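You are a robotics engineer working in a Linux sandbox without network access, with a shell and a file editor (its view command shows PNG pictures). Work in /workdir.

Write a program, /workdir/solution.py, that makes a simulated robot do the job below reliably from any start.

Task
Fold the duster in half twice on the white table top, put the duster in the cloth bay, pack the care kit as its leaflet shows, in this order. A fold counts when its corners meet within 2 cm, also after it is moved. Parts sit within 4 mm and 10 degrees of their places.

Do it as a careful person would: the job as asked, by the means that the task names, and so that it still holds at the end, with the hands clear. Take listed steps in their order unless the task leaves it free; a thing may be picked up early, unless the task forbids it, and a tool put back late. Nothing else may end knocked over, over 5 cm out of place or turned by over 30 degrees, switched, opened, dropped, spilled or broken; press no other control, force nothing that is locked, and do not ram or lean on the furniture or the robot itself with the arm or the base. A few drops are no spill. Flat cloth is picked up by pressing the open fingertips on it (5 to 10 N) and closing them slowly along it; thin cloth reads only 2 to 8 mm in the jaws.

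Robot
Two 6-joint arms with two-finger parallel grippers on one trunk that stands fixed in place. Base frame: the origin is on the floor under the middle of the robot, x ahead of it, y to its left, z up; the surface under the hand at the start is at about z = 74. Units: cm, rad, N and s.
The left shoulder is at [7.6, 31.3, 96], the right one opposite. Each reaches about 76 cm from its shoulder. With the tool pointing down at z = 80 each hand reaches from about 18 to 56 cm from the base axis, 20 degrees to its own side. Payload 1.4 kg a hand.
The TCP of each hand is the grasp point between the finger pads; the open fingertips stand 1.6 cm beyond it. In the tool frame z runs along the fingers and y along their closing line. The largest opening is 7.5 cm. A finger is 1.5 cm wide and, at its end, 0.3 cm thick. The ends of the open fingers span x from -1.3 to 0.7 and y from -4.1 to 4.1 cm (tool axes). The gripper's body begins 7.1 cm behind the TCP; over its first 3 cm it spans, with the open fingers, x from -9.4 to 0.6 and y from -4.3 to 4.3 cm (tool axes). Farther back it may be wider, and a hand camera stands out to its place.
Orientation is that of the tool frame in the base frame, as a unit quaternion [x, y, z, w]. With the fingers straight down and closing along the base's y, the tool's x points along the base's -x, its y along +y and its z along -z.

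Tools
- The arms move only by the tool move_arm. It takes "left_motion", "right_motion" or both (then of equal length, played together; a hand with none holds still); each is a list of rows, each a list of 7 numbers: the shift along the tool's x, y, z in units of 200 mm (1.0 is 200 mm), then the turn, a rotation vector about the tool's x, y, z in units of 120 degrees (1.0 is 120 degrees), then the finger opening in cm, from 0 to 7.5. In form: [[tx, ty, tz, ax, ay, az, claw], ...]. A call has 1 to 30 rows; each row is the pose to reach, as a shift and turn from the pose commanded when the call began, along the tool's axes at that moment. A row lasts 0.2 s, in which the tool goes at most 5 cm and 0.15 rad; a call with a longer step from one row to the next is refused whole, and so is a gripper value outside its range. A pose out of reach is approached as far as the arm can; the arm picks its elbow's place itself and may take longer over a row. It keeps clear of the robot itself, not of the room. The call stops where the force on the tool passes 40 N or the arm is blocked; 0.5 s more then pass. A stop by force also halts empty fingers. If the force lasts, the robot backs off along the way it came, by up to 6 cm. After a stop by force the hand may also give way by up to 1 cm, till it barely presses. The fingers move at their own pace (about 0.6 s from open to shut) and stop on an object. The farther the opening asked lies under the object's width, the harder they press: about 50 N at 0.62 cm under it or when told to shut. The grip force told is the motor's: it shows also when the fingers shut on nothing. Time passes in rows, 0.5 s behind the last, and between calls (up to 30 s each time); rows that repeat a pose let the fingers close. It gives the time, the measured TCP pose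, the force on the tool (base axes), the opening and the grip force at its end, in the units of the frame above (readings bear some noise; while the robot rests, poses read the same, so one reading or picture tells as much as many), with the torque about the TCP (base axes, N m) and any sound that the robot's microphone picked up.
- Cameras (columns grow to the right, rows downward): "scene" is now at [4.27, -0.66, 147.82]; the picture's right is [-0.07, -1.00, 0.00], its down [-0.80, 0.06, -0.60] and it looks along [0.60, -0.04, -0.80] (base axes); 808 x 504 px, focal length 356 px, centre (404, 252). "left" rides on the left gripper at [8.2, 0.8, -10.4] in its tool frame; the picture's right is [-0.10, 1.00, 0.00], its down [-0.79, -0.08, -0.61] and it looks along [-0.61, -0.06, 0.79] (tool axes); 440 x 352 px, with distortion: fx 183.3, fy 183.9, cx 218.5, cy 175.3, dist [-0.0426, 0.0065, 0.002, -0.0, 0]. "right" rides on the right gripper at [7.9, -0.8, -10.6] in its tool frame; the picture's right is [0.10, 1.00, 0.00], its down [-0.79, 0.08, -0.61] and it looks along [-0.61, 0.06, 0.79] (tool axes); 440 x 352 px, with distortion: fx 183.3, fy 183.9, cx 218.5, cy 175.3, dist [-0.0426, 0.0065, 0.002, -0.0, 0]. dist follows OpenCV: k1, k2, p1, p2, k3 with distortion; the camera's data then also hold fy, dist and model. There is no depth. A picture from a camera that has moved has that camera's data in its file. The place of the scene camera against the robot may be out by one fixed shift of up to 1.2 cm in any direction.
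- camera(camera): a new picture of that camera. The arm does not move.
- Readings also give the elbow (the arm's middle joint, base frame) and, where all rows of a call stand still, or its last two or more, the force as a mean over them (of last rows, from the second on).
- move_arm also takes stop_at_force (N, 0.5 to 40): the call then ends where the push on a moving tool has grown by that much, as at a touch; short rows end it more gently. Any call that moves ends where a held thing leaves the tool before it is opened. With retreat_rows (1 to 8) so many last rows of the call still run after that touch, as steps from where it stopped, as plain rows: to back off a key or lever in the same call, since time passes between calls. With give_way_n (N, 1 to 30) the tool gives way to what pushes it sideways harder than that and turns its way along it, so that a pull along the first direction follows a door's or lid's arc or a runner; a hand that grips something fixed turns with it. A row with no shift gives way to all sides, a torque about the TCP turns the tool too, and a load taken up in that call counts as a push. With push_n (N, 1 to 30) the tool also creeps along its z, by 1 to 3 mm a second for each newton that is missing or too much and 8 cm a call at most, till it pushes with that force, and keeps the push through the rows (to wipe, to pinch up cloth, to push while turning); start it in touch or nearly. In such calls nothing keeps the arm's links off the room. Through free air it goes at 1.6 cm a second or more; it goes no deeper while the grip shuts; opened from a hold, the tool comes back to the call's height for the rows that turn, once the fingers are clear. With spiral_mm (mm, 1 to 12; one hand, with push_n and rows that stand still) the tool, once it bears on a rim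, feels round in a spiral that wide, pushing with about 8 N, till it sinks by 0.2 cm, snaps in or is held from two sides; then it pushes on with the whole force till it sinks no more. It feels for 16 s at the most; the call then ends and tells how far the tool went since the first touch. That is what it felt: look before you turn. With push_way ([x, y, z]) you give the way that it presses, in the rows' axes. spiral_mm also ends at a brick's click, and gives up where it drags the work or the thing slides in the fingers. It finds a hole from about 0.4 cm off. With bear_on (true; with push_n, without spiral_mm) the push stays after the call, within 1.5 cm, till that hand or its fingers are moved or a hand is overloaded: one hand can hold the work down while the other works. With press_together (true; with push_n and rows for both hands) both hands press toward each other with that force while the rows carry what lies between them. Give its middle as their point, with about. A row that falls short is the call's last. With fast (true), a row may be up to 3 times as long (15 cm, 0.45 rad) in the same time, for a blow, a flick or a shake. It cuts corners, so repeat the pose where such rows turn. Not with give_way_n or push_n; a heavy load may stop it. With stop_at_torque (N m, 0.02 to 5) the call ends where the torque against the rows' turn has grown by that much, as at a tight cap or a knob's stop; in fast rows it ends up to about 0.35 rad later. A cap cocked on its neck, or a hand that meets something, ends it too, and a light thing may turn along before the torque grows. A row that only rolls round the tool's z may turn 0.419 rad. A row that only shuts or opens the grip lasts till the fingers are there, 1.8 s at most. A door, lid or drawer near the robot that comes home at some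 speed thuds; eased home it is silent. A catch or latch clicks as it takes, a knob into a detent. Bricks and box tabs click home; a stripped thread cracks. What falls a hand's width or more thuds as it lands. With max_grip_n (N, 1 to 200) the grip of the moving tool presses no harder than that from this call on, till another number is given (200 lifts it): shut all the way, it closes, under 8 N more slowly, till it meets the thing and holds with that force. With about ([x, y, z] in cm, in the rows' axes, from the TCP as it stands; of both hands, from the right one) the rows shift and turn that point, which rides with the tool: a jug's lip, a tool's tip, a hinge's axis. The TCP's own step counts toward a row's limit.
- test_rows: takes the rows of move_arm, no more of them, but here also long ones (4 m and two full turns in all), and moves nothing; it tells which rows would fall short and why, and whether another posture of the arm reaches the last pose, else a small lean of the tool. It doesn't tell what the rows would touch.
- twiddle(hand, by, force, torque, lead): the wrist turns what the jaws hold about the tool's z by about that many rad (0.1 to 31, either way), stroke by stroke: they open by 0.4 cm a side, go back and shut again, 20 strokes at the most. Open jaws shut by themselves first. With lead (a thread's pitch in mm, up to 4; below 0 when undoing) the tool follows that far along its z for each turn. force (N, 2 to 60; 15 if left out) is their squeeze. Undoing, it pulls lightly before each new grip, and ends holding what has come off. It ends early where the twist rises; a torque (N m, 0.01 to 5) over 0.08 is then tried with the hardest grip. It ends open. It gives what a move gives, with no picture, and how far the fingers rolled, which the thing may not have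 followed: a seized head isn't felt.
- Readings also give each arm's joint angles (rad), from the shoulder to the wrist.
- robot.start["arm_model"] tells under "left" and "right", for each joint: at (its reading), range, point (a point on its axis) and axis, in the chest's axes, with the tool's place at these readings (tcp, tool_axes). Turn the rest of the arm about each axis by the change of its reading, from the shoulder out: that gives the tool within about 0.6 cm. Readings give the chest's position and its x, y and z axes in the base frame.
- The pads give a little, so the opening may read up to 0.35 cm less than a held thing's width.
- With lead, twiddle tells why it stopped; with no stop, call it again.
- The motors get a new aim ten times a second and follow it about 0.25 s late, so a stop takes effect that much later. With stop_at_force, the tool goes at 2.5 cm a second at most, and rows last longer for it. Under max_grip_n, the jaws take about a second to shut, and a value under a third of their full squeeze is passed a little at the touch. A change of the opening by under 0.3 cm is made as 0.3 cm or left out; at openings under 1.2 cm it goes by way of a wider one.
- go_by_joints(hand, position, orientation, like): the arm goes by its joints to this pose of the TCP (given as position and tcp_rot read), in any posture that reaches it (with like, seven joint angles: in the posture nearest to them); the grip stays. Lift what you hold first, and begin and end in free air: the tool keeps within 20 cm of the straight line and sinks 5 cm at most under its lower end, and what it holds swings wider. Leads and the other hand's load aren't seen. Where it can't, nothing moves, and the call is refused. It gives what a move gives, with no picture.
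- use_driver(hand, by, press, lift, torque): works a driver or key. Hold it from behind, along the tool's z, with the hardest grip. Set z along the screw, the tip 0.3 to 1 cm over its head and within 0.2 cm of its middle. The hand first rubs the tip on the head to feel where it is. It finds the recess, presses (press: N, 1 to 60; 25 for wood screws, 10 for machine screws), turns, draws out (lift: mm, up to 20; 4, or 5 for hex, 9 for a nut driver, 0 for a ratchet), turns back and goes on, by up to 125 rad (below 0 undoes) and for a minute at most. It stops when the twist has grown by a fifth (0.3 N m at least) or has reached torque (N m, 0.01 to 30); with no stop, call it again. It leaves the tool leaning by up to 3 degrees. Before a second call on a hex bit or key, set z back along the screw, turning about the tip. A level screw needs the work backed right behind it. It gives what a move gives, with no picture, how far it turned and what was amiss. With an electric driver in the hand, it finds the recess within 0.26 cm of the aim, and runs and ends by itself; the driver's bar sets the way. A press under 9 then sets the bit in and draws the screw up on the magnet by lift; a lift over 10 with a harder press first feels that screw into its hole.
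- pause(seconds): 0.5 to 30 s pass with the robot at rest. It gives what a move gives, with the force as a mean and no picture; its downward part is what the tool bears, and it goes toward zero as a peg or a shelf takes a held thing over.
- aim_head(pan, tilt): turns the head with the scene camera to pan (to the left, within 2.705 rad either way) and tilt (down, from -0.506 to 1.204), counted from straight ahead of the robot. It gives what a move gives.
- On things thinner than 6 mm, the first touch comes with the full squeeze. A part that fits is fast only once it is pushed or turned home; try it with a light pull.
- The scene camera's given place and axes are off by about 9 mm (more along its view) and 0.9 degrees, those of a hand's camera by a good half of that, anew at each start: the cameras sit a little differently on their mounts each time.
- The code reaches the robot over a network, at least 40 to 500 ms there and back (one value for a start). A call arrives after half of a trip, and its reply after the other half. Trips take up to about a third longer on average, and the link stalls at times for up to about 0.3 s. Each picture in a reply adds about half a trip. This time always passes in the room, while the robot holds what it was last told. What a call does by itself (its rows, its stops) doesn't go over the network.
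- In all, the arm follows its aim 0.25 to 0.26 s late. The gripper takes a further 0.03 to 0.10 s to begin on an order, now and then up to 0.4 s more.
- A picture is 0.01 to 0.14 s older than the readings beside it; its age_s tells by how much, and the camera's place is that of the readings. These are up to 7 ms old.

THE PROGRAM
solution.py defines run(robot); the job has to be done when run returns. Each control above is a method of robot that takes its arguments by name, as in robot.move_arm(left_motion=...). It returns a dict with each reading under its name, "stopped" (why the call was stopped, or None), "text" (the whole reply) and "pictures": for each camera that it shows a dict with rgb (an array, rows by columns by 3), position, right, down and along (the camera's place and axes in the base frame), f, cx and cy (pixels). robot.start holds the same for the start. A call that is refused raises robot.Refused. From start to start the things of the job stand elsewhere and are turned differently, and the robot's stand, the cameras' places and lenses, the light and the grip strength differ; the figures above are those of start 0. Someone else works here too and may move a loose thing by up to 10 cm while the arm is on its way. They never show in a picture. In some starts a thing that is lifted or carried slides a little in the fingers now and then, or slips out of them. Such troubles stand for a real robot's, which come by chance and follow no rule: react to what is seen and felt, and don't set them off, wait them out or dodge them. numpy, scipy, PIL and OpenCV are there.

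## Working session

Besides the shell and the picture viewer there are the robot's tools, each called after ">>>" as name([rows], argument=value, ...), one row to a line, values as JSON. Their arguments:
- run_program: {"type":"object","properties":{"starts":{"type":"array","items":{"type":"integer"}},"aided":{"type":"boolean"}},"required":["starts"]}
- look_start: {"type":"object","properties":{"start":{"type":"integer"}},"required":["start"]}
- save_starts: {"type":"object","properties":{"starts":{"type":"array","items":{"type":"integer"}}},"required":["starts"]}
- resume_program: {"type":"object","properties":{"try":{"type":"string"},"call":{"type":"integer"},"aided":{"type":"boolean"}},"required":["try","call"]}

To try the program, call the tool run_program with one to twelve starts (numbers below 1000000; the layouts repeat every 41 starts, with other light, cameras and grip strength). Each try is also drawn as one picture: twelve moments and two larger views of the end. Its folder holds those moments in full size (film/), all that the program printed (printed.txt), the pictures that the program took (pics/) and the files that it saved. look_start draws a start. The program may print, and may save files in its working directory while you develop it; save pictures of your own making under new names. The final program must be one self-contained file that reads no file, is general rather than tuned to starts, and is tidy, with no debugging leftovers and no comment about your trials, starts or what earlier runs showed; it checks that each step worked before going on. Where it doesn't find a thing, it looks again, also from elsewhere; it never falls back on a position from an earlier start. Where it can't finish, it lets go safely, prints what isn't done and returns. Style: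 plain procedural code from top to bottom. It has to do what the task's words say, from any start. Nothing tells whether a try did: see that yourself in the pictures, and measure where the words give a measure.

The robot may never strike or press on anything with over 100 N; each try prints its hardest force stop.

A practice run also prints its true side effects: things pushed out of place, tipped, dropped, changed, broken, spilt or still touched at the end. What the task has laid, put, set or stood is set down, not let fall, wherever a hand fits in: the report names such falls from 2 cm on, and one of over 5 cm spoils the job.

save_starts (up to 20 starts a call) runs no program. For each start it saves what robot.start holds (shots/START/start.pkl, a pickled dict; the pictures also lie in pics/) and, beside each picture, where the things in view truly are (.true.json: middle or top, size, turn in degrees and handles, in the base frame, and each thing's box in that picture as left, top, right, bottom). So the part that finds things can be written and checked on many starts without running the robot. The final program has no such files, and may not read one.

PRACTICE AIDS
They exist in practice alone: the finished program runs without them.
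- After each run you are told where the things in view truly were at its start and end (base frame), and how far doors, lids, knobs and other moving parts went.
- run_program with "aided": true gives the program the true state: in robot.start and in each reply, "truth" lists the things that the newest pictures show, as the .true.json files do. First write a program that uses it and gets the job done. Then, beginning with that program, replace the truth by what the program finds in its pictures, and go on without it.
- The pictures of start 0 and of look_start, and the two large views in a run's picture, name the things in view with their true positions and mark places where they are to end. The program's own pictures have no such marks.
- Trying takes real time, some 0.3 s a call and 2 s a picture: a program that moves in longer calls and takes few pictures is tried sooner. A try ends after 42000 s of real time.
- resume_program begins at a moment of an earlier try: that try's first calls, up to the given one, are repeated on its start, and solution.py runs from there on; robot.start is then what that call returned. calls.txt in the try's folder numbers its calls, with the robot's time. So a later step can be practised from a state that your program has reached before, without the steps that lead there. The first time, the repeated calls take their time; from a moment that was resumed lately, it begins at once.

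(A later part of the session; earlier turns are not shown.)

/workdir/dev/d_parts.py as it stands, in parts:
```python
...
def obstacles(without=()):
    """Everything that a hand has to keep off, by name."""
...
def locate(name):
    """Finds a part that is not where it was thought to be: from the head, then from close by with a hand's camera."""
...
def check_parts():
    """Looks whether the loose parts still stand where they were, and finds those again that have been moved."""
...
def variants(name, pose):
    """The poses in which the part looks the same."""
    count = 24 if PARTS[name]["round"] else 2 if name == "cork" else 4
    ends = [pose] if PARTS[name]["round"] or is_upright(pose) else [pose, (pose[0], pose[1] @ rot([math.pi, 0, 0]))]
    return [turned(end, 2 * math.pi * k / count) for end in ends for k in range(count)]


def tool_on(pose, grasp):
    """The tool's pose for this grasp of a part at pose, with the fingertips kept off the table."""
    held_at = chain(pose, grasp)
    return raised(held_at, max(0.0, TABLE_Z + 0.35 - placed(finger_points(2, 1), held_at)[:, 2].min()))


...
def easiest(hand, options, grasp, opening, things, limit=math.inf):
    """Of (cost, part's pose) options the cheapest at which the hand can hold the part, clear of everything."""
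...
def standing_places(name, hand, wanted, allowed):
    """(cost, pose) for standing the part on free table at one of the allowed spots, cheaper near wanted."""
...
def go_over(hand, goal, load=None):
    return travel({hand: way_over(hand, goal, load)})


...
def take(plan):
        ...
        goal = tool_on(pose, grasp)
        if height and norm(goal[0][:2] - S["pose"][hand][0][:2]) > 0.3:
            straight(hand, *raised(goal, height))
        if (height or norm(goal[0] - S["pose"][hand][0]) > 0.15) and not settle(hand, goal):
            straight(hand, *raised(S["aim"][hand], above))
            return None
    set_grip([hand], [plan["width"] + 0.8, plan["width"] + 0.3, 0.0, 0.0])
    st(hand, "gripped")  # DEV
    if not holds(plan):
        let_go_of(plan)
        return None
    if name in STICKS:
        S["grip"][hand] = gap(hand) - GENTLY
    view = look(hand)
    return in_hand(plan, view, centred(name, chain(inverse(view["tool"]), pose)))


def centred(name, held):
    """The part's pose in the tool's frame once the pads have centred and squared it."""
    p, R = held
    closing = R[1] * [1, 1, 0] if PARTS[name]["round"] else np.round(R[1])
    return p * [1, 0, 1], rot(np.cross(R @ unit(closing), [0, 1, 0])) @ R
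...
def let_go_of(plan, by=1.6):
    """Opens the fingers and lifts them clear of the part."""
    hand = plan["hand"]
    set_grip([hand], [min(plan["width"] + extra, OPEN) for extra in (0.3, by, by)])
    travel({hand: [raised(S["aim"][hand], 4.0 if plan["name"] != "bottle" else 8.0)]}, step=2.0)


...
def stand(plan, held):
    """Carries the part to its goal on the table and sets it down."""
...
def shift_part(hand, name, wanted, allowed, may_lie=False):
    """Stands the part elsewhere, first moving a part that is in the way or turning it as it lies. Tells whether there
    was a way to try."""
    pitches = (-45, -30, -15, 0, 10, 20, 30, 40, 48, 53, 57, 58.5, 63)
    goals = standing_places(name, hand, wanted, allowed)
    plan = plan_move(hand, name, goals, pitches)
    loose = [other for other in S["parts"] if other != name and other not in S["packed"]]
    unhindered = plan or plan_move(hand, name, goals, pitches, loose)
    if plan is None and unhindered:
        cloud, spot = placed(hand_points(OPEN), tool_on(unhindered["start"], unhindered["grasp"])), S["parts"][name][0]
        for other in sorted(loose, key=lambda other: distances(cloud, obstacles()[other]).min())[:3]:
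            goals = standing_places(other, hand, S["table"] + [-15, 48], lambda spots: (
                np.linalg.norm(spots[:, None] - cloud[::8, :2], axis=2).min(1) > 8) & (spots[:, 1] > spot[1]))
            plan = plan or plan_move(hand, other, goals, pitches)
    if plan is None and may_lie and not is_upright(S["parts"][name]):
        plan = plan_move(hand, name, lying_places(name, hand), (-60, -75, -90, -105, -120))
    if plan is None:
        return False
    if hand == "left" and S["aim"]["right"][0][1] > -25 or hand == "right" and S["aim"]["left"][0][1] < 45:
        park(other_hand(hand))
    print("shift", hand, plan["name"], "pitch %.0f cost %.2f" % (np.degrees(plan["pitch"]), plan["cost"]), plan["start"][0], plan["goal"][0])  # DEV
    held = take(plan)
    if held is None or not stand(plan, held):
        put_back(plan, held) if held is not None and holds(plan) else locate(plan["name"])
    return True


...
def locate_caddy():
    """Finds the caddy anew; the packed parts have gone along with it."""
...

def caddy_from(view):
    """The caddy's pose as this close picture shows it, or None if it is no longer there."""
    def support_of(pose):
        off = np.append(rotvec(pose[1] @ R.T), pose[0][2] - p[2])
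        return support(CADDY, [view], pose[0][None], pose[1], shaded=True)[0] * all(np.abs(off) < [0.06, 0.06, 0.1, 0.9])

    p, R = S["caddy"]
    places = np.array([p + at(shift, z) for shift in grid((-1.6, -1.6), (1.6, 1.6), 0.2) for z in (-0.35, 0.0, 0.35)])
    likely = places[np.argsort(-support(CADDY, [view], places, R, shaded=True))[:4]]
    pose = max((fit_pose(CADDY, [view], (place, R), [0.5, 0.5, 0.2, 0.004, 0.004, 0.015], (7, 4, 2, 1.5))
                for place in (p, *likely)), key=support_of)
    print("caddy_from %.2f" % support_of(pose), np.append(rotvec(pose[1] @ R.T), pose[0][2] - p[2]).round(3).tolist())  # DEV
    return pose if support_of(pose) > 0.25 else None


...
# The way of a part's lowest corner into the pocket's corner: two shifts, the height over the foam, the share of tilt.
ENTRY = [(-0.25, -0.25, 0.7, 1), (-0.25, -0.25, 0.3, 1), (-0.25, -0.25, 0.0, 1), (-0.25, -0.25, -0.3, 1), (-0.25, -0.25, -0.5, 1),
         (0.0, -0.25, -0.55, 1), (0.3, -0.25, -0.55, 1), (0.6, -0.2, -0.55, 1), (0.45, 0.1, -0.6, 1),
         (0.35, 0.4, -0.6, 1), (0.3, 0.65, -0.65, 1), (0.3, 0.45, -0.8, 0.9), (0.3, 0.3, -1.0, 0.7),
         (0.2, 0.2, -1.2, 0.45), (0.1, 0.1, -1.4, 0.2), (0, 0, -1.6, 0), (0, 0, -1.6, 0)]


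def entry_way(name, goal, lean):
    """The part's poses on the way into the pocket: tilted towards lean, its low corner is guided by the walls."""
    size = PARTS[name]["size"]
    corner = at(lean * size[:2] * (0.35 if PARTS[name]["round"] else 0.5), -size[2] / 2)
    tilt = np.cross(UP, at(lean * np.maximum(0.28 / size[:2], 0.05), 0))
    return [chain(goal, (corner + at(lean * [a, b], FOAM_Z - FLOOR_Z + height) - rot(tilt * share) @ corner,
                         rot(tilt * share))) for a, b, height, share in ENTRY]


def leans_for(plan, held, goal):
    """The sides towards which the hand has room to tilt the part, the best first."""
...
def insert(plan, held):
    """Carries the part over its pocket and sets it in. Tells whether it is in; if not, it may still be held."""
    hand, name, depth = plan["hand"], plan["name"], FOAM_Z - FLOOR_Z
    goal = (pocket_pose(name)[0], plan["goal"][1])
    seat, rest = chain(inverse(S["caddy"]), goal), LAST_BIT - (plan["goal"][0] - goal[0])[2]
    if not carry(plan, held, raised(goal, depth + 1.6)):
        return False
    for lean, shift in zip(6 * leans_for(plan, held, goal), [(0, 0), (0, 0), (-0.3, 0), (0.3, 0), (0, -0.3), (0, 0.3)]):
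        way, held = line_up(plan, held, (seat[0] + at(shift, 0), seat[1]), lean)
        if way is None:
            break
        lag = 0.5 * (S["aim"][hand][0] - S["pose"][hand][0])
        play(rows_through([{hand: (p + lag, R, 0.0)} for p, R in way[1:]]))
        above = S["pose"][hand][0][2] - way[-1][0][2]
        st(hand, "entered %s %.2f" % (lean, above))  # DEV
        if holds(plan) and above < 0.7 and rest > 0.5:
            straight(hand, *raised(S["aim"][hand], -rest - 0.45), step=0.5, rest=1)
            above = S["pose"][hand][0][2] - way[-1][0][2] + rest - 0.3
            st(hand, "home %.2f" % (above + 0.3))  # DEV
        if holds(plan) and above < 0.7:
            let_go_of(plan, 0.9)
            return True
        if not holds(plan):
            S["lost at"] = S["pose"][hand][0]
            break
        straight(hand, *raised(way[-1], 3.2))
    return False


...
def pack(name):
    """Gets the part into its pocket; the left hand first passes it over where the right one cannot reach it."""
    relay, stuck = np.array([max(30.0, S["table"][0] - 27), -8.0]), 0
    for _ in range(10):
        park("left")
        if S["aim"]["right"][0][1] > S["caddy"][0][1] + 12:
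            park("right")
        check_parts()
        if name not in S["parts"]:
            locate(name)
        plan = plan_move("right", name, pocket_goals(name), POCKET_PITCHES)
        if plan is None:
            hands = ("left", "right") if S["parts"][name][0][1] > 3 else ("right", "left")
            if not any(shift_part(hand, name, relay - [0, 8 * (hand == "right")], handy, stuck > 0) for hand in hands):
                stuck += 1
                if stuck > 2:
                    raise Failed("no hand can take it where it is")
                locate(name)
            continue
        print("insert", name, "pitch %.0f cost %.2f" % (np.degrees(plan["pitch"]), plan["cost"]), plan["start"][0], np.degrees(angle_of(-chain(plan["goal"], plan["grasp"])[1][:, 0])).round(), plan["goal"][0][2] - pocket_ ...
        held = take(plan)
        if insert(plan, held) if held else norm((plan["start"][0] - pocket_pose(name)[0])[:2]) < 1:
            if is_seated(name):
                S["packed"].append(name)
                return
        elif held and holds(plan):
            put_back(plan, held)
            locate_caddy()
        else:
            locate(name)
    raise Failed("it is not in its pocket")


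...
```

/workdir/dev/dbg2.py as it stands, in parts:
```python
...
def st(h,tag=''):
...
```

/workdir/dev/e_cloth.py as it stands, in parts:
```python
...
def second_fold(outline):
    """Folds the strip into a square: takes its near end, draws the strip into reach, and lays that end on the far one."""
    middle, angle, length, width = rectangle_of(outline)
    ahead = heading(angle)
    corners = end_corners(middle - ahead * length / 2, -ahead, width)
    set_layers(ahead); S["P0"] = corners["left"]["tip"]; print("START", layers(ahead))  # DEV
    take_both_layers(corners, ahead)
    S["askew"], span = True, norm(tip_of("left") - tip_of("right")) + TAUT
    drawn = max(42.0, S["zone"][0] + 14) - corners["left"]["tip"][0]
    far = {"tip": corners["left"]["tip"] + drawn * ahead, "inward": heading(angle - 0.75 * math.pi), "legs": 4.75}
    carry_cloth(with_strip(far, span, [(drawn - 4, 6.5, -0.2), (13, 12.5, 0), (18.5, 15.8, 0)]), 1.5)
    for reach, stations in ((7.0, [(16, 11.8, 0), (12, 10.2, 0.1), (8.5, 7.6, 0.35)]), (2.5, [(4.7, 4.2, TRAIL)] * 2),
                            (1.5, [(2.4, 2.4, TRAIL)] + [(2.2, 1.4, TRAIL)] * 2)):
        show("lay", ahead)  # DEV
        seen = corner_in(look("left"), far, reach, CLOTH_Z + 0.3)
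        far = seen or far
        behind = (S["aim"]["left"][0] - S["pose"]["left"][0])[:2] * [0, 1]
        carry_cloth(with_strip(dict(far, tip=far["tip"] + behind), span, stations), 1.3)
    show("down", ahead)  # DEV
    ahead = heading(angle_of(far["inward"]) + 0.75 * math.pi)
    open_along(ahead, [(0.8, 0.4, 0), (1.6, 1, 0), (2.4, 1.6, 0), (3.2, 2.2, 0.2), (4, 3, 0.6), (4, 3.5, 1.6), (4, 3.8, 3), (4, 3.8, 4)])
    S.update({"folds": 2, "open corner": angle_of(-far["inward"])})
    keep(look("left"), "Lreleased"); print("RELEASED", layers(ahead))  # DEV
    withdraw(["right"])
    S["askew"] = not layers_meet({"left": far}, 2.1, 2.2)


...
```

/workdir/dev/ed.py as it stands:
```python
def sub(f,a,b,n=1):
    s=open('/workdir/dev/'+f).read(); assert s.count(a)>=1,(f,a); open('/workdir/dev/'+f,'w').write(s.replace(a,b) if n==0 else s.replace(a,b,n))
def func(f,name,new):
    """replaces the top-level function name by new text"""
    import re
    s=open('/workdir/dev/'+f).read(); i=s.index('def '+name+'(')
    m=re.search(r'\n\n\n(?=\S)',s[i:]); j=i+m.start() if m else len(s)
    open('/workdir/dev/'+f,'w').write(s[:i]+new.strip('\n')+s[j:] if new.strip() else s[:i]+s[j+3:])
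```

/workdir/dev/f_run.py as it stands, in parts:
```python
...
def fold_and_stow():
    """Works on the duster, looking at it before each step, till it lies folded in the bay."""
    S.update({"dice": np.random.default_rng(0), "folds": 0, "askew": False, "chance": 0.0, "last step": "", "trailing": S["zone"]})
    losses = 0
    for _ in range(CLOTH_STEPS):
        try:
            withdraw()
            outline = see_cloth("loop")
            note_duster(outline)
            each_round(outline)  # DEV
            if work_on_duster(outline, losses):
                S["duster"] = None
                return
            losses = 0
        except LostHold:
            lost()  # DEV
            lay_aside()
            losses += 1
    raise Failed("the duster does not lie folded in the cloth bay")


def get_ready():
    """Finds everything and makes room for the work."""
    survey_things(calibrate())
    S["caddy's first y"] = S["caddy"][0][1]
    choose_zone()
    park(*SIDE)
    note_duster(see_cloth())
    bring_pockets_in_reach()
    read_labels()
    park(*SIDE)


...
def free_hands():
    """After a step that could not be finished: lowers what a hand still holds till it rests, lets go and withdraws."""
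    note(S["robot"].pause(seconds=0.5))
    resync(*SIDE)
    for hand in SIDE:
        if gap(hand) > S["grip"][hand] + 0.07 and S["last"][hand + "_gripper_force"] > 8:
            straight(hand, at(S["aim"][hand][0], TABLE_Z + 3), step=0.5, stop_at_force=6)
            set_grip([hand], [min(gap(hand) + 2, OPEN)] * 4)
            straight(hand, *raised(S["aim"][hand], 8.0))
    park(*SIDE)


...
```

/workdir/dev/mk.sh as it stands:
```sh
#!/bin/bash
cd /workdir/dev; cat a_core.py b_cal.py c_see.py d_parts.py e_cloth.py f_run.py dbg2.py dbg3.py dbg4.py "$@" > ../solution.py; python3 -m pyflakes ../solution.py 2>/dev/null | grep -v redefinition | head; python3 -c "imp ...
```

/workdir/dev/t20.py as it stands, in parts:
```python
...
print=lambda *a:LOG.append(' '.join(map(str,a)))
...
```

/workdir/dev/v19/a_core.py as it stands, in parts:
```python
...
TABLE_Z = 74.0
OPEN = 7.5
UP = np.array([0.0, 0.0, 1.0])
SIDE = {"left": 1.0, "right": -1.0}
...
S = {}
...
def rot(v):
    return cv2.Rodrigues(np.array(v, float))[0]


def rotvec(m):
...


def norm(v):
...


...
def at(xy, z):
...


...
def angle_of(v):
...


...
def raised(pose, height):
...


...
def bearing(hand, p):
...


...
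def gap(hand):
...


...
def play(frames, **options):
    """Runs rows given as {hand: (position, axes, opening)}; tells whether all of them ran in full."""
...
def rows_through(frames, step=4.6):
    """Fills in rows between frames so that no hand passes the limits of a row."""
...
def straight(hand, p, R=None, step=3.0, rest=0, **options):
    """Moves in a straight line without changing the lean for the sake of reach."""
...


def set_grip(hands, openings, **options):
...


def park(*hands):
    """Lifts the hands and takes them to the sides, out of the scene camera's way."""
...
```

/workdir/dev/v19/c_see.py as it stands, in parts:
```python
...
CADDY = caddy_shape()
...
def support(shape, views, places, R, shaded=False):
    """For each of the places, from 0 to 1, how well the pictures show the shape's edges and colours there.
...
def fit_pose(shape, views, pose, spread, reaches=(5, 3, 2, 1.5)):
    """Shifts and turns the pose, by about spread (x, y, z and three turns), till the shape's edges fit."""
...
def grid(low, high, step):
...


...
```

```bash
cd /workdir/runs; sed -n 449,760p 199_start43/log.txt | grep -v "servo\|caddy_from\|leans\|on foam" | cut -c1-200 | head -150
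```

```text
1329.9 Not done: folding the duster and putting it in the cloth bay (time).
1331.2 shift left pot pitch 20 cost 0.75 [32.86 46.05 76.9 ] [ 32.86 -14.04  76.9 ]
1334.5 look pot 0.68 [ 0.1  -0.13 -0.  ] [33.0, 45.8, 76.9]
1337.2 look pot 0.65 [-0.13 -0.07 -0.  ] [33.0, 45.8, 76.9]
1340.3 gripped left p [32.27 45.65 78.99] aim [32.34 45.35 79.15] F [0.4, -0.5, 0.3] T [0.01, -0.03, -0.05] gap 3.09 53.7 None
1340.3 in hand 0.55 [ 0.17 -0.    2.14] [0. 0. 0.] [0. 0. 0.]
1342.5    PLAY stopped in row 7 (left hand): the held thing left the tool; the commanded pose is now the measured one []
1345.3 search pot 1 0.36 [33.9 48.3 76.9] 0.31 [34.4 48.8 75.6] [34.3, 48.2, 75.6]
1352.3 search pot 3 0.38 [33.9 48.5 76.9] 0.49 [34.4 48.3 75.6] [34.3, 48.2, 75.6]
1355.7 search pot 1 0.35 [33.9 48.1 76.9] 0.43 [34.4 48.5 75.6] [34.3, 48.2, 75.6]
1363.5 search pot 3 0.36 [34.  48.5 76.9] 0.51 [34.3 48.3 75.6] [34.3, 48.2, 75.6]
1366.8 search pot 1 0.35 [34.  48.2 76.9] 0.30 [41.4 44.5 75.6] [34.3, 48.2, 75.6]
1374.9 search pot 3 0.38 [34.  48.5 76.9] 0.50 [34.3 48.3 75.6] [34.3, 48.2, 75.6]
1378.2 Not done: packing the part 'pot' (no hand can take it where it is).
1379.9 shift left tin pitch 20 cost 0.84 [52.22 42.92 76.3 ] [ 32.86 -15.54  76.3 ]
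1383.7 look tin 0.75 [ 0.08 -0.09 -0.  ] [52.1, 42.6, 76.3]
1385.6 look tin 0.70 [-0.2   0.02 -0.  ] [52.1, 42.6, 76.3]
1387.9 gripped left p [51.53 42.69 78.21] aim [51.65 42.59 77.64] F [0.3, 0.7, 0.1] T [0.0, -0.04, -0.02] gap 5.71 53.9 None
1387.9 in hand 0.70 [ 0.15 -0.    1.99] [0. 0. 0.] [0. 0. 0.]
1393.6 in hand 0.63 [ 0.15 -0.    1.99] [0. 0. 0.] [0. 0. 0.]
1395.1 stood left p [ 32.37 -15.04  78.84] aim [ 32.58 -15.06  77.92] F [-0.2, -0.3, 4.7] T [-0.09, 0.05, -0.05] gap 5.68 53.1 None
1404.1 insert tin pitch 0 cost 0.97 [ 32.64 -15.5   76.3 ] -15.0 0.0
1409.9 look tin 0.83 [-0.24 -0.35 -0.  ] [32.5, -15.7, 76.3]
1412.6 look tin 0.81 [ 0.01 -0.16 -0.  ] [32.5, -15.7, 76.3]
1416.2 gripped right p [ 32.16 -16.24  78.57] aim [ 32.24 -16.39  78.69] F [0.7, 0.1, 0.7] T [-0.02, -0.03, 0.0] gap 5.71 54.1 None
1416.2 in hand 0.80 [-0.29  0.    2.27] [0. 0. 0.] [0. 0. 0.]
1419.3 in hand 0.72 [-0.29  0.    2.27] [0. 0. 0.] [0. 0. 0.]
1425.9 entered [1 1] -0.38 right p [ 39.16 -39.57  79.57] aim [ 39.15 -39.53  80.02] F [1.6, 0.3, -0.5] T [0.0, 0.02, -0.03] gap 5.68 53.2 None
1427.3 home 0.43 right p [ 39.24 -39.63  79.34] aim [ 39.15 -39.53  78.52] F [-0.6, 0.1, 5.0] T [-0.05, -0.16, -0.02] gap 5.68 54.0 None
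1429.7 in pocket tin 0.75 at 0.00 low 0.75
1429.7 shift left bottle pitch 20 cost 0.83 [54.6  32.15 79.6 ] [ 34.36 -15.54  79.6 ]
1433.7 look bottle 0.75 [ 0.01  0.1  -0.  ] [54.6, 32.1, 79.6]
1436.8 look bottle 0.64 [0.1  0.01 0.  ] [54.6, 32.1, 79.6]
1440.4 gripped left p [54.29 32.32 80.49] aim [54.36 32.03 80.06] F [0.4, 0.3, 0.4] T [0.03, 0.01, 0.0] gap 4.11 54.0 None
1440.4 in hand 0.62 [-0.08 -0.    0.96] [0. 0. 0.] [0. 0. 0.]
1442.8    PLAY stopped in row 6 (left hand): the held thing left the tool; the commanded pose is now the measured one []
1446.9 search bottle 1 [20.6, 52.6, 94.2]
1461.9 search bottle 3 [42.9, 15.9, 87.4]
1492.0 search bottle 5 [43.4, 13.0, 87.5]
1531.6 search bottle 7 [20.5, 52.9, 94.0]
1572.1 search bottle 9 [31.7, 25.8, 87.4]
1610.3 search bottle 11 [20.7, 52.9, 93.9]
1650.5 search bottle 13 [46.2, 21.8, 87.2]
1650.5 Not done: packing the part 'bottle' (the part 'bottle' is not to be found).
1686.0    PLAY stopped in row 19 (left hand): the force on the tool changed by as much as was asked; the commanded pose now lies on the row's line, as far along as the tool got []
1692.1 moved? cork 0.03783109653156432 0.690226573915411
1692.1 search cork 1 0.34 [32.9 24.1 77.8] 0.46 [33.7 26.6 75.3] 0.25 [ 48.7 -31.3  76.3] [33.7, 26.6, 75.3]
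1699.2 search cork 3 0.35 [32.4 25.9 77.8] 0.67 [33.7 26.6 75.3] [33.7, 26.6, 75.3]
1699.2 shift left cork pitch 58 cost 1.86 [33.68 26.61 75.35] [ 32.86 -15.54  77.75]
1708.2 look cork 0.74 [-0.09  0.29 -0.  ] [33.7, 26.6, 75.3]
1710.9 look cork 0.73 [ 0.06 -0.04 -0.  ] [33.7, 26.6, 75.3]
1713.3 gripped left p [33.37 25.51 76.9 ] aim [33.24 25.39 76.9 ] F [0.2, 0.1, 1.8] T [0.01, 0.02, -0.03] gap 5.64 53.8 None
1713.3 in hand 0.71 [0.28 0.   2.04] [0. 0. 0.] [0. 0. 0.]
1719.9 in hand 0.61 [0.28 0.   2.04] [0. 0. 0.] [0. 0. 0.]
1721.5 stood left p [ 32.38 -14.2   79.14] aim [ 32.05 -14.16  78.75] F [0.0, 0.6, 1.9] T [0.03, 0.05, -0.01] gap 5.64 53.8 None
1730.2 insert cork pitch 0 cost 0.43 [ 33.22 -15.57  77.75] -90.0 0.0
1735.6 look cork 0.81 [-0.11 -0.1  -0.  ] [33.1, -15.5, 77.7]
1738.5 look cork 0.79 [-0.06  0.03 -0.  ] [33.1, -15.5, 77.7]
1740.4 gripped right p [ 32.75 -15.76  79.81] aim [ 32.66 -15.75  79.73] F [0.0, -0.7, 1.0] T [0.0, 0.01, -0.02] gap 2.62 53.8 None
1740.4 in hand 0.77 [-0.28 -0.    2.04] [0. 0. 0.] [0. 0. 0.]
1746.1 in hand 0.80 [-0.28 -0.    2.04] [0. 0. 0.] [0. 0. 0.]
1753.7 entered [1 1] -0.15 right p [ 33.25 -39.34  80.98] aim [ 33.26 -39.17  81.11] F [-0.1, 1.2, -0.7] T [0.02, -0.04, 0.01] gap 2.62 54.5 None
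1755.1 home 0.17 right p [ 33.38 -39.28  80.26] aim [ 33.26 -39.17  79.61] F [-0.5, 0.2, 5.4] T [-0.14, 0.07, -0.03] gap 2.62 54.2 None
1757.5 in pocket cork 0.74 at 0.00 low 0.74
1757.5 shift left black pitch 10 cost 0.85 [35.62 37.45 77.  ] [ 32.86 -12.54  77.  ]
1762.0 look black 0.76 [-0.06 -0.03 -0.  ] [35.5, 37.4, 77.0]
1764.0 look black 0.80 [ 0.01  0.04 -0.  ] [35.5, 37.4, 77.0]
1767.4 gripped left p [35.33 37.67 79.68] aim [35.33 37.7  79.79] F [0.5, -0.2, -0.4] T [-0.03, -0.02, 0.01] gap 1.84 53.7 None
1767.4 in hand 0.86 [ 0.18 -0.    2.71] [0. 0. 0.] [0. 0. 0.]
1771.5 in hand 0.80 [ 0.18 -0.    2.71] [0. 0. 0.] [0. 0. 0.]
1773.0 stood left p [ 32.83 -12.41  79.76] aim [ 32.69 -12.28  79.4 ] F [-0.9, -0.5, 3.0] T [0.03, 0.05, 0.02] gap 1.87 18.0 None
1781.4 insert black pitch 0 cost 0.25 [ 33.02 -12.69  77.  ] -0.0 0.0
1787.5 look black 0.80 [-0.13 -0.14 -0.  ] [32.9, -12.7, 77.0]
1789.5 look black 0.78 [-0.03 -0.08 -0.  ] [32.9, -12.7, 77.0]
1791.5 gripped right p [ 32.49 -13.07  79.48] aim [ 32.53 -13.05  79.49] F [-0.4, 0.4, 0.2] T [0.02, 0.01, 0.06] gap 1.8 54.5 None
1791.5 in hand 0.75 [-0.36 -0.    2.49] [0. 0. 0.] [0. 0. 0.]
1795.5 in hand 0.64 [-0.36 -0.    2.49] [0. 0. 0.] [0. 0. 0.]
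1802.3 entered [1 1] 0.01 right p [ 32.93 -48.88  80.87] aim [ 32.91 -48.87  80.88] F [0.9, -0.2, 0.5] T [-0.01, -0.01, 0.01] gap 1.8 54.2 None
1803.7 home 0.42 right p [ 32.95 -48.96  80.23] aim [ 32.91 -48.87  79.38] F [0.7, -0.8, 6.4] T [0.06, 0.0, -0.03] gap 1.8 54.4 None
1806.0 in pocket black 0.59 at 0.30 low 0.59
1806.0 shift left brown pitch 10 cost 0.68 [42.03 42.99 77.  ] [ 32.86 -12.54  77.  ]
1809.6 look brown 0.80 [ 0.13 -0.09 -0.  ] [42.1, 42.7, 77.0]
1812.3 look brown 0.83 [-0.24 -0.04 -0.  ] [42.1, 42.7, 77.0]
1815.9 gripped left p [41.35 42.8  79.69] aim [41.5  42.69 79.83] F [-0.1, 0.8, 0.2] T [0.01, -0.03, -0.02] gap 1.84 54.1 None
1815.9 in hand 0.76 [-0.08 -0.    2.75] [0. 0. 0.] [0. 0. 0.]
1820.2 in hand 0.69 [-0.08 -0.    2.75] [0. 0. 0.] [0. 0. 0.]
1821.7 stood left p [ 32.73 -12.23  79.69] aim [ 32.56 -12.06  79.39] F [0.4, -0.7, 3.2] T [0.02, 0.02, -0.04] gap 1.87 17.2 None
1830.1 insert brown pitch 5 cost 0.66 [ 33.05 -12.71  77.  ] -90.0 0.0
1834.4 look brown 0.75 [ 0.03 -0.46 -0.  ] [33.0, -13.0, 77.0]
1837.1 look brown 0.75 [ 0.01 -0.07 -0.  ] [33.0, -13.0, 77.0]
1838.9 gripped right p [ 32.66 -13.45  79.47] aim [ 32.69 -13.56  79.35] F [0.4, 0.6, 0.2] T [-0.04, 0.0, -0.03] gap 1.84 53.7 None
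1838.9 in hand 0.77 [-0.27 -0.    2.5 ] [0. 0. 0.] [0. 0. 0.]
1844.5 in hand 0.61 [-0.27 -0.    2.5 ] [0. 0. 0.] [0. 0. 0.]
1851.5 entered [1 1] 0.00 right p [ 33.34 -44.69  80.82] aim [ 33.27 -44.57  80.81] F [0.8, -0.9, -0.4] T [0.0, 0.02, 0.0] gap 1.8 54.3 None
1852.8 home 0.16 right p [ 33.38 -44.69  79.93] aim [ 33.27 -44.57  79.31] F [-1.3, -0.3, 4.8] T [-0.06, 0.06, -0.03] gap 1.8 54.1 None
1855.0 in pocket brown 0.62 at 0.00 low 0.62
1855.0 shift left yellow pitch 53 cost 1.60 [71.6  21.35 77.  ] [ 34.36 -14.04  77.  ]
1860.0 look yellow 0.75 [-0.01  0.27 -0.  ] [71.4, 21.4, 77.0]
1861.9 look yellow 0.68 [0.08 0.09 0.  ] [71.4, 21.4, 77.0]
1865.5 gripped left p [70.72 21.23 78.98] aim [70.66 20.89 78.78] F [-2.1, 0.7, 0.9] T [0.0, -0.01, 0.03] gap 1.84 54.0 None
1865.5 in hand 0.84 [1.01 0.   2.01] [0. 0. 0.] [0. 0. 0.]
1869.5 in hand 0.75 [1.01 0.   2.01] [0. 0. 0.] [0. 0. 0.]
1871.1 stood left p [ 34.11 -13.32  78.92] aim [ 33.82 -13.19  78.71] F [0.4, 0.2, 1.0] T [0.03, -0.05, -0.02] gap 1.84 18.0 None
1879.8 insert yellow pitch 0 cost 0.49 [ 34.67 -14.16  77.  ] 90.0 0.0
1885.7 look yellow 0.79 [-0.47 -0.07 -0.  ] [34.3, -14.0, 77.0]
1888.3 look yellow 0.78 [ 0.09  0.12 -0.  ] [34.3, -14.0, 77.0]
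1891.8 gripped right p [ 34.11 -14.21  79.77] aim [ 34.07 -14.21  79.58] F [-0.6, -0.7, 0.1] T [-0.01, 0.0, 0.0] gap 1.8 53.9 None
1891.8 in hand 0.77 [-0.18 -0.    2.76] [0. 0. 0.] [0. 0. 0.]
1896.0 in hand 0.61 [-0.18 -0.    2.76] [0. 0. 0.] [0. 0. 0.]
1902.8 entered [1 1] 0.11 right p [ 33.3  -34.49  81.24] aim [ 33.33 -34.52  81.18] F [-1.0, -0.2, 0.0] T [-0.02, -0.02, -0.03] gap 1.8 54.5 None
1904.2 home 0.11 right p [ 33.33 -34.54  80.18] aim [ 33.33 -34.52  79.68] F [-0.8, 1.6, 3.8] T [0.09, 0.06, 0.04] gap 1.8 54.2 None
1906.5 in pocket yellow 0.64 at 0.00 low 0.64
1906.5 shift left white pitch 58 cost 1.79 [70.33 32.97 77.  ] [ 34.36 -14.04  77.  ]
1911.5 look white 0.76 [-0.1  0.2  0. ] [70.2, 33.0, 77.0]
1914.2 look white 0.63 [0.18 0.16 0.  ] [70.2, 33.0, 77.0]
1917.7 gripped left p [69.37 32.39 78.97] aim [69.49 32.35 79.37] F [0.8, -0.7, 0.1] T [0.0, -0.02, -0.05] gap 1.84 54.0 None
1917.7 in hand 0.70 [ 1.   -0.    2.17] [0. 0. 0.] [0. 0. 0.]
1922.1 in hand 0.57 [ 1.   -0.    2.17] [ 0.27 -0.02  0.28] [ 0.   -0.16 -0.21]
1923.6 stood left p [ 33.91 -12.81  79.34] aim [ 33.6  -12.83  79.07] F [0.2, 1.3, 0.8] T [0.0, 0.02, 0.0] gap 1.84 16.7 None
1932.4 insert white pitch 0 cost 0.46 [ 34.7  -14.02  77.  ] 90.0 0.0
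1936.9 look white 0.62 [-0.25 -0.04 -0.  ] [34.6, -13.9, 77.0]
1939.6 look white 0.63 [ 0.07  0.08 -0.  ] [34.6, -13.9, 77.0]
1943.2 gripped right p [ 34.38 -14.07  79.68] aim [ 34.24 -14.04  79.6 ] F [0.4, -0.3, 0.1] T [0.01, 0.0, 0.0] gap 1.8 54.7 None
1943.2 in hand 0.66 [-0.13 -0.    2.68] [0. 0. 0.] [0. 0. 0.]
1947.0 in hand 0.66 [-0.13 -0.    2.68] [0. 0. 0.] [0. 0. 0.]
1953.7 entered [1 1] 0.07 right p [ 33.28 -30.73  81.1 ] aim [ 33.35 -30.71  81.11] F [-0.6, 0.4, -0.1] T [-0.01, -0.05, -0.03] gap 1.8 54.4 None
1955.1 home 0.10 right p [ 33.31 -30.77  80.08] aim [ 33.35 -30.71  79.61] F [-0.5, -0.2, 5.4] T [0.07, 0.07, -0.01] gap 1.8 53.9 None
1957.2 in pocket white 0.50 at 0.15 low 0.50
1964.6 search pot 1 0.35 [33.9 48.2 76.9] 0.49 [34.4 48.3 75.6] [34.3, 48.2, 75.6]
1971.8 search pot 3 0.28 [33.9 48.4 76.9] 0.54 [34.3 48.3 75.6] [34.3, 48.2, 75.6]
1975.1 search pot 1 0.35 [34.  48.2 76.9] 0.48 [34.4 48.4 75.6] [34.3, 48.2, 75.6]
1982.9 search pot 3 0.30 [34.1 48.2 76.9] 0.53 [34.4 48.3 75.6] [34.3, 48.2, 75.6]
1986.3 Not done: packing the part 'pot' (no hand can take it where it is).
1987.9 search bottle 1 0.57 [50.3 18.4 76.2] [50.2, 18.4, 76.2]
2002.7 search bottle 3 0.61 [50.3 18.4 76.2] [50.2, 18.4, 76.2]
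2009.3 search bottle 1 0.58 [50.3 18.4 76.2] [50.2, 18.4, 76.2]
2023.9 search bottle 3 0.62 [50.3 18.4 76.2] [50.2, 18.4, 76.2]
2030.3 search bottle 1 0.57 [50.3 18.4 76.2] [50.2, 18.4, 76.2]
2045.3 search bottle 3 0.61 [50.3 18.4 76.2] [50.2, 18.4, 76.2]
2051.7 Not done: packing the part 'bottle' (no hand can take it where it is).
2053.3 In the cloth bay: nothing. Packed: tin, cork, black, brown, yellow, white
```

```bash
cd /workdir/dev; mkdir -p v20; cp a_core.py b_cal.py c_see.py d_parts.py e_cloth.py f_run.py v20/; cat > /tmp/e.py <<'E'
from ed import *
f='d_parts.py'
func(f,'caddy_from','''
def caddy_from(view):
    """The caddy's pose as this close picture shows it, or None if it is no longer there."""
    def support_of(pose):
        return support(CADDY, [view], pose[0][None], pose[1], shaded=True)[0] * (norm(rotvec(pose[1] @ R.T)) < 0.1)

    p, R = S["caddy"]
    places = np.array([p + at(shift, 0) for shift in grid((-1.6, -1.6), (1.6, 1.6), 0.2)])
    likely = places[np.argsort(-support(CADDY, [view], places, R, shaded=True))[:4]]
    pose = max((fit_pose(CADDY, [view], (place, R), [0.5, 0.5, 0.01, 0.002, 0.002, 0.015], (4, 2, 1.5))
                for place in (p, *likely)), key=support_of)
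    print("caddy_from %.2f" % support_of(pose), np.append(rotvec(pose[1] @ R.T), pose[0][2] - p[2]).round(3).tolist())  # DEV
    return pose if support_of(pose) > 0.25 else None
''')
sub(f,'''ENTRY = [(-0.25, -0.25, 0.7, 1), (-0.25, -0.25, 0.3, 1), (-0.25, -0.25, 0.0, 1), (-0.25, -0.25, -0.3, 1), (-0.25, -0.25, -0.5, 1),
         (0.0, -0.25, -0.55, 1), (0.3, -0.25, -0.55, 1), (0.6, -0.2, -0.55, 1), (0.45, 0.1, -0.6, 1),
         (0.35, 0.4, -0.6, 1), (0.3, 0.65, -0.65, 1), (0.3, 0.45, -0.8, 0.9), (0.3, 0.3, -1.0, 0.7),
         (0.2, 0.2, -1.2, 0.45), (0.1, 0.1, -1.4, 0.2), (0, 0, -1.6, 0), (0, 0, -1.6, 0)]''',
'''ENTRY = [(-0.25, -0.25, height, 1) for height in (0.75, 0.35, 0.05, -0.25, -0.43)]
ENTRY += [(0.0, -0.25, -0.47, 1), (0.3, -0.25, -0.47, 1), (0.6, -0.2, -0.47, 1), (0.45, 0.1, -0.52, 1),
          (0.35, 0.4, -0.52, 1), (0.3, 0.65, -0.58, 1), (0.3, 0.45, -0.75, 0.9), (0.3, 0.3, -0.95, 0.7),
          (0.2, 0.2, -1.2, 0.45), (0.1, 0.1, -1.4, 0.2), (0, 0, -1.6, 0), (0, 0, -1.6, 0)]''')
func(f,'holds','''
def is_loaded(hand):
    return gap(hand) > S["grip"][hand] + 0.07 and S["last"][hand + "_gripper_force"] > 6


def holds(plan):
    return is_loaded(plan["hand"]) and abs(gap(plan["hand"]) - plan["width"]) < 0.7
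''')
sub(f,'''    for lean, shift in zip(6 * leans_for(plan, held, goal), [(0, 0), (0, 0), (-0.3, 0), (0.3, 0), (0, -0.3), (0, 0.3)]):''',
'''    for lean, shift in zip(4 * leans_for(plan, held, goal), [(0, 0), (0, 0), *S["dice"].permutation(ASIDE)[:2]]):''')
sub(f,'''def entry_way(''','''def entry_way(''')
sub(f,'''

def entry_way(''','''# Where a part does not go in, it is tried this far aside.
ASIDE = [(-0.3, 0.0), (0.3, 0.0), (0.0, -0.3), (0.0, 0.3)]


def entry_way(''')
sub(f,'''        play(rows_through([{hand: (p + lag, R, 0.0)} for p, R in way[1:]]))
''','''        play([{hand: (p + lag, R, 0.0)} for p, R in way[1:]], stop_at_force=14)
''')
sub(f,'''        if holds(plan) and above < 0.7 and rest > 0.5:
            straight(hand, *raised(S["aim"][hand], -rest - 0.45), step=0.5, rest=1)
            above = S["pose"][hand][0][2] - way[-1][0][2] + rest - 0.3
            st(hand, "home %.2f" % (above + 0.3))  # DEV
        if holds(plan) and above < 0.7:
            let_go_of(plan, 0.9)
            return True
        if not holds(plan):
            S["lost at"] = S["pose"][hand][0]
            break
        straight(hand, *raised(way[-1], 3.2))
    return False''','''        if not holds(plan):
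            S["lost at"] = S["pose"][hand][0]
            break
        if above < 0.7:
            if rest > 0.5:
                straight(hand, way[-1][0] + lag - UP * (rest + 0.45), way[-1][1], step=0.5, rest=1, stop_at_force=14)
                st(hand, "home %.2f" % (S["pose"][hand][0][2] - way[-1][0][2] + rest))  # DEV
            let_go_of(plan, 0.9)
            return True
        if above > 2.4:
            held = (held[0] - S["pose"][hand][1][2] * (above - 1.8), held[1])
        straight(hand, *raised(S["aim"][hand], 1.8))
    return False''')
func(f,'put_back','''
def lower_load(hand):
    """Lowers whatever the hand holds till it rests, and lets go."""
    straight(hand, at(S["aim"][hand][0], TABLE_Z + 3), step=0.3, stop_at_force=7)
    set_grip([hand], [min(gap(hand) + extra, OPEN) for extra in (0.5, 1, 1.5, 2.5, 2.5)])
    straight(hand, *raised(S["aim"][hand], 8.0))


def put_back(plan, held):
    """After a move that has gone wrong: stands the part on free table if it is still in the fingers, even if it has
    slipped in them, and makes sure where it is."""
    hand, name = plan["hand"], plan["name"]
    if held and is_loaded(hand):
        goals = standing_places(name, hand, plan["start"][0][:2], lambda spots: spots[:, 1] > S["caddy"][0][1] + 19)
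        goal = (easiest(hand, goals, plan["grasp"], plan["width"] + 0.8, obstacles((name,))) or (0, plan["start"]))[1]
        straight(hand, *raised(S["aim"][hand], 3.0))
        if holds(plan) and stand(dict(plan, goal=goal), held):
            return
        if is_loaded(hand):
            dangling = np.array([[x, y, z] for x in (-3, 3) for y in (-3, 3) for z in (0, -5, -11)]) @ S["aim"][hand][1]
            go_over(hand, raised(tool_on(goal, plan["grasp"]), 7.0), dangling)
            lower_load(hand)
    locate(name)
''')
sub(f,'''        put_back(plan, held) if held is not None and holds(plan) else locate(plan["name"])
''','''        put_back(plan, held)
''')
sub(f,'''        park("left")
        if S["aim"]["right"][0][1] > S["caddy"][0][1] + 12:
            park("right")
        check_parts()
''','''        park(*SIDE)
        locate_caddy()
        check_parts()
''')
sub(f,'''        elif held and holds(plan):
            put_back(plan, held)
            locate_caddy()
        else:
            locate(name)
''','''        else:
            put_back(plan, held)
''')
sub('f_run.py','''        if gap(hand) > S["grip"][hand] + 0.07 and S["last"][hand + "_gripper_force"] > 8:
            straight(hand, at(S["aim"][hand][0], TABLE_Z + 3), step=0.5, stop_at_force=6)
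            set_grip([hand], [min(gap(hand) + 2, OPEN)] * 4)
            straight(hand, *raised(S["aim"][hand], 8.0))
''','''        if is_loaded(hand):
            lower_load(hand)
''')
sub('f_run.py','''{"dice": np.random.default_rng(0), "folds"''','''{"folds"''')
E
PYTHONPATH=. python3 /tmp/e.py; grep -n "def begin" -A22 b_cal.py; grep -n "ASIDE" -B3 -A3 d_parts.py | head -30; cat t26.py
```

```text
149:def begin(robot):
150-    S.clear()
151-    S.update(robot=robot, read={}, pose={}, sent={}, aim={}, grip={hand: OPEN for hand in SIDE},
152-             fix={hand: arm_fix(hand, np.zeros(15), np.zeros(2)) for hand in SIDE})
153-    S["own gripper"] = {}
154-    note(robot.start)
155-    resync("left", "right")
561-          (0.35, 0.4, -0.52, 1), (0.3, 0.65, -0.58, 1), (0.3, 0.45, -0.75, 0.9), (0.3, 0.3, -0.95, 0.7),
562-          (0.2, 0.2, -1.2, 0.45), (0.1, 0.1, -1.4, 0.2), (0, 0, -1.6, 0), (0, 0, -1.6, 0)]
563-# Where a part does not go in, it is tried this far aside.
564:ASIDE = [(-0.3, 0.0), (0.3, 0.0), (0.0, -0.3), (0.0, 0.3)]
565-
566-
567-def entry_way(name, goal, lean):
--
613-    seat, rest = chain(inverse(S["caddy"]), goal), LAST_BIT - (plan["goal"][0] - goal[0])[2]
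614-    if not carry(plan, held, raised(goal, depth + 1.6)):
615-        return False
616:    for lean, shift in zip(4 * leans_for(plan, held, goal), [(0, 0), (0, 0), *S["dice"].permutation(ASIDE)[:2]]):
617-        way, held = line_up(plan, held, (seat[0] + at(shift, 0), seat[1]), lean)
618-        if way is None:
619-            break
"""planner test: one part lying somewhere"""
src=open('t20.py').read(); exec(src[:src.index('for k in (list')])
is_seated=lambda n:(S['parts'].update({n:pocket_pose(n)}),True)[1]
ok=0;N=0
for seed in range(int(sys.argv[1]),int(sys.argv[2])):
    rng=np.random.default_rng(seed); k=int(rng.integers(31)); setup(k); LOG.clear()
    if len(S['parts'])<8: continue
    shifts=[(0,0),(1.5,0),(3,0)]+[(3,-a) for a in (2.5,5,7.5,10,12.5)]
    sh=next((s for s in shifts if pockets_in_reach(np.array(s)-[0.7,0])),None)
    if sh: S['caddy']=(S['caddy'][0]+at(sh,0),S['caddy'][1])
    clear_zone(); S['duster']=None
    i=int(rng.integers(8)); n=list(PARTS)[i]
    for m in list(PARTS)[:i]: S['parts'][m]=pocket_pose(m); S['packed'].append(m)
    a=S['parts'][n][0][:2]; b=np.array([max(30.0, S["table"][0] - 27), -8.0]); c=pocket_pose(n)[0][:2]
    half,turns=stances(n,True)[int(rng.integers(2)) if n=='cork' else 0]
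    while 1:
        t=rng.uniform(0,2); p=(a+(b-a)*t if t<1 else b+(c-b)*(t-1))+rng.normal(0,4,2)
        pose=(at(p,74+half),rot([0,0,rng.uniform(0,7)])@turns[0])
        if clearance(placed(PARTS[n]['edges'][0],pose),obstacles((n,'plate')))>0.2 and p[0]>S['table'][0]-34: break
    S['parts'][n]=pose; LOG.clear(); N+=1
    try: pack(n); ok+=1; res='ok'
    except Failed: res='BAD'
    builtins.print(seed,S['table'],n,p,round(math.degrees(angle_of(pose[1][:,2]))),res,[' '.join(l.split()[1:5]) for l in LOG if l.startswith(('shift','insert'))],flush=True)
builtins.print(ok,N)
```

```bash
cd /workdir/dev; cat > /tmp/e.py <<'E'
from ed import *
sub('d_parts.py','straight(hand, *raised(S["aim"][hand], 1.8))','straight(hand, *raised(S["pose"][hand], 1.8))')
sub('b_cal.py','''    S["own gripper"] = {}
''','''    S.update({"own gripper": {}, "dice": np.random.default_rng(0)})
''')
E
PYTHONPATH=. python3 /tmp/e.py; cat t20.py; grep -h "pot\|bottle" ../runs/199_start43/printed.txt | head; ls ../runs/199_start43/*.txt; time python3 t26.py 0 40 2>&1 | cut -c1-200
```

```text
"""planner test of clear_zone + pack over the saved layouts"""
import os,sys,json,pickle,builtins,time,glob
os.chdir('/workdir/dev')
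for f in('a_core','b_cal','c_see','d_parts','e_cloth','f_run'): exec(open(f+'.py').read())
np.set_printoptions(suppress=True,precision=1,linewidth=200)
TN={'pot':'touch up pot','tin':'green beeswax tin','bottle':'worktop oil bottle','cork':'cork block',**{c:c+' filler stick' for c in ("black", "brown", "yellow", "white")}}
accepted=lambda *a:True
def has_room(hand,pose,spare=0.7):
    c=placed(hand_points(4),pose)-[spare,0,0]
    plate=distances(c,block((-20,-PLATE[1],78),PLATE-[0.5,0,0.5])).min()
    col=(np.linalg.norm(c[:,:2]-BASE[hand][:2],axis=1)[c[:,2]>84]).min(initial=99)
    return plate>1.0 and col>7
LOG=[]
print=lambda *a:LOG.append(' '.join(map(str,a)))
park=check_parts=lambda *a:None
def locate(name): LOG.append('LOCATE '+name)
def take(plan): return inverse(plan['grasp'])
def stand(plan,held): S['parts'][plan['name']]=plan['goal']; return True
def insert(plan,held): return True
look=lambda h:None
height_in_pocket=lambda *a:0.0
st0=pickle.load(open('/workdir/runs/165_start19/state_edge93.pkl','rb'))
def setup(k,shift=None):
    S.clear(); S.update(st0); S['fix']={h:dict(S['fix'][h],base=(np.zeros(3),np.eye(3)),joints=np.zeros(6),tool=(np.zeros(3),np.eye(3))) for h in SIDE}
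    T={}
    for f in glob.glob(f'/workdir/shots/{k}/pics/*.true.json'): T.update({t['name']:t for t in json.load(open(f))['things']})
    S['table']=np.array(T['cloth bay']['top'][:2])+[6.5,32.5]; S['caddy']=(at(S['table']+[-12.9,-32.5],74),np.eye(3))
    S['parts']={n:(np.array(T[TN[n]]['centre'],float),rot([0,0,math.radians(T[TN[n]]['yaw'])])) for n in PARTS if TN[n] in T}
    S['packed']=[]; choose_zone(); note_duster(np.array(T['duster']['corners']+T['duster']['own_corners'])[:,:2])
for k in (list(map(int,sys.argv[1:])) or range(31)):
    setup(k); LOG.clear(); t=time.time()
    shifts=[(0,0),(1.5,0),(3,0)]+[(3,-a) for a in (2.5,5,7.5,10,12.5)]
    sh=next((s for s in shifts if pockets_in_reach(np.array(s)-[0.7,0])),None)
    if sh: S['caddy']=(S['caddy'][0]+at(sh,0),S['caddy'][1])
    clear_zone(); S['duster']=None; bad=[]; n0=sum(l.startswith('shift') for l in LOG); left=[l for l in LOG if 'zone left' in l]
    for n in PARTS:
        if n in S['parts']:
            try: pack(n)
            except Failed: bad.append((n,S['parts'][n][0][:2],round(math.degrees(angle_of(S['parts'][n][1][:,0])))))
    builtins.print(k,S['table'],len(S['parts']),'caddy',sh,'clear',n0,left,'shifts',sum(l.startswith('shift') for l in LOG)-n0,'steep',[l[6:30] for l in LOG if l.startswith('shift') and abs(int(l.split()[4]))>45],'BAD',bad,'%.0fs'%(time.time()-t),flush=True)
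    if len(sys.argv)>1 and len(sys.argv)<4: builtins.print('\n'.join(LOG))
../runs/199_start43/calls.txt
../runs/199_start43/log.txt
../runs/199_start43/printed.txt
Traceback (most recent call last):
  File "/workdir/dev/t26.py", line 21, in <module>
    try: pack(n); ok+=1; res='ok'
         ~~~~^^^
  File "<string>", line 687, in pack
  File "<string>", line 446, in locate_caddy
  File "<string>", line 299, in find_caddy
  File "<string>", line 299, in <genexpr>
  File "<string>", line 150, in likeness
TypeError: 'NoneType' object is not subscriptable
real	0m1.219s
user	0m1.200s
sys	0m0.098s
```

```bash
cd /workdir/dev; sed -i 's/^park=check_parts=lambda/park=check_parts=locate_caddy=lambda/' t20.py; (python3 t26.py 0 40 > /tmp/a.txt 2>&1 &  python3 t26.py 40 80 > /tmp/b.txt 2>&1; wait); cat /tmp/a.txt /tmp/b.txt | cut -c1-200 | grep -v " ok "
```

```text
5 [61.  3.] yellow [ 32.5 -16.2] 22 BAD []
12 [66. -2.] bottle [49. 10.] -1 BAD []
21 [ 51. -17.] yellow [21.4 -8.9] -107 BAD []
25 [56. -7.] tin [41.9 18.9] 1 BAD []
36 40
53 [61.  3.] pot [ 41.1 -12.3] 40 BAD []
75 [61.  3.] tin [56.9 27.7] 14 BAD []
38 40
```

```bash
cd /workdir/dev; cat > /tmp/e.py <<'E'
from ed import *
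func('d_parts.py','lying_places','''
def lying_places(name, hand):
    """(cost, pose) for laying a fallen part down with its top more or less towards the hand's column, ready to be
    stood up."""
    p, R = S["parts"][name]
    places = standing_places(name, hand, np.array([36.0, 6 * SIDE[hand]]), lambda spots: spots[:, 0] > 30)[:80:10]
    return [(cost + abs(off), pose) for cost, (spot, _) in places for off in (0, 0.8, -0.8, 1.6, -1.6) for pose in variants(
        name, (at(spot, p[2]), rot([0, 0, bearing(hand, spot) + math.pi + off - angle_of(R[:, 2])]) @ R))]
''')
E
PYTHONPATH=. python3 /tmp/e.py; (python3 t26.py 0 60 > /tmp/a.txt 2>&1 &  python3 t26.py 60 120 > /tmp/b.txt 2>&1; wait); cat /tmp/a.txt /tmp/b.txt | cut -c1-200 | grep -v " ok "; grep -h "^12 \|^25 \|^53 \|^75 " /tmp/a.txt /tmp/b.txt
```

```text
5 [61.  3.] yellow [ 32.5 -16.2] 22 BAD []
12 [66. -2.] bottle [49. 10.] -1 BAD []
21 [ 51. -17.] yellow [21.4 -8.9] -107 BAD []
25 [56. -7.] tin [41.9 18.9] 1 BAD []
53 [61.  3.] pot [ 41.1 -12.3] 40 BAD []
55 60
75 [61.  3.] tin [56.9 27.7] 14 BAD []
111 [51. -2.] tin [42.9 12.8] -52 BAD []
58 60
12 [66. -2.] bottle [49. 10.] -1 BAD []
25 [56. -7.] tin [41.9 18.9] 1 BAD []
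53 [61.  3.] pot [ 41.1 -12.3] 40 BAD []
75 [61.  3.] tin [56.9 27.7] 14 BAD []
```

```bash
cd /workdir/dev; sed -i 's/lying_places(name, hand), (-60, -75, -90, -105, -120))/lying_places(name, hand), (-60, -75, -90, -105, -120, 75, 90, 110))/; s/for off in (0, 0.8, -0.8, 1.6, -1.6)/for off in (0, 1.2, -1.2, 1.6, -1.6)/' d_parts.py; time (python3 t26.py 0 70 > /tmp/a.txt 2>&1 &  python3 t26.py 70 140 > /tmp/b.txt 2>&1; wait); cat /tmp/a.txt /tmp/b.txt | cut -c1-200 | grep -v " ok "; grep -h "^12 \|^25 \|^53 \|^75 " /tmp/a.txt /tmp/b.txt
```

```text
5 [61.  3.] yellow [ 32.5 -16.2] 22 BAD []
21 [ 51. -17.] yellow [21.4 -8.9] -107 BAD []
68 70
124 [61. -2.] yellow [ 29.1 -24.8] -97 BAD []
136 [ 56. -17.] tin [47.7 32.3] -25 BAD []
68 70
12 [66. -2.] bottle [49. 10.] -1 ok ['left bottle pitch 90', 'left bottle pitch 48', 'bottle pitch 0 cost']
25 [56. -7.] tin [41.9 18.9] 1 ok ['left tin pitch 75', 'left tin pitch 48', 'tin pitch 0 cost']
53 [61.  3.] pot [ 41.1 -12.3] 40 ok ['right pot pitch 75', 'right pot pitch 57', 'pot pitch 0 cost']
75 [61.  3.] tin [56.9 27.7] 14 ok ['left tin pitch 110', 'left tin pitch 40', 'tin pitch 0 cost']
real	1m23.379s
user	2m38.179s
sys	0m0.136s
```

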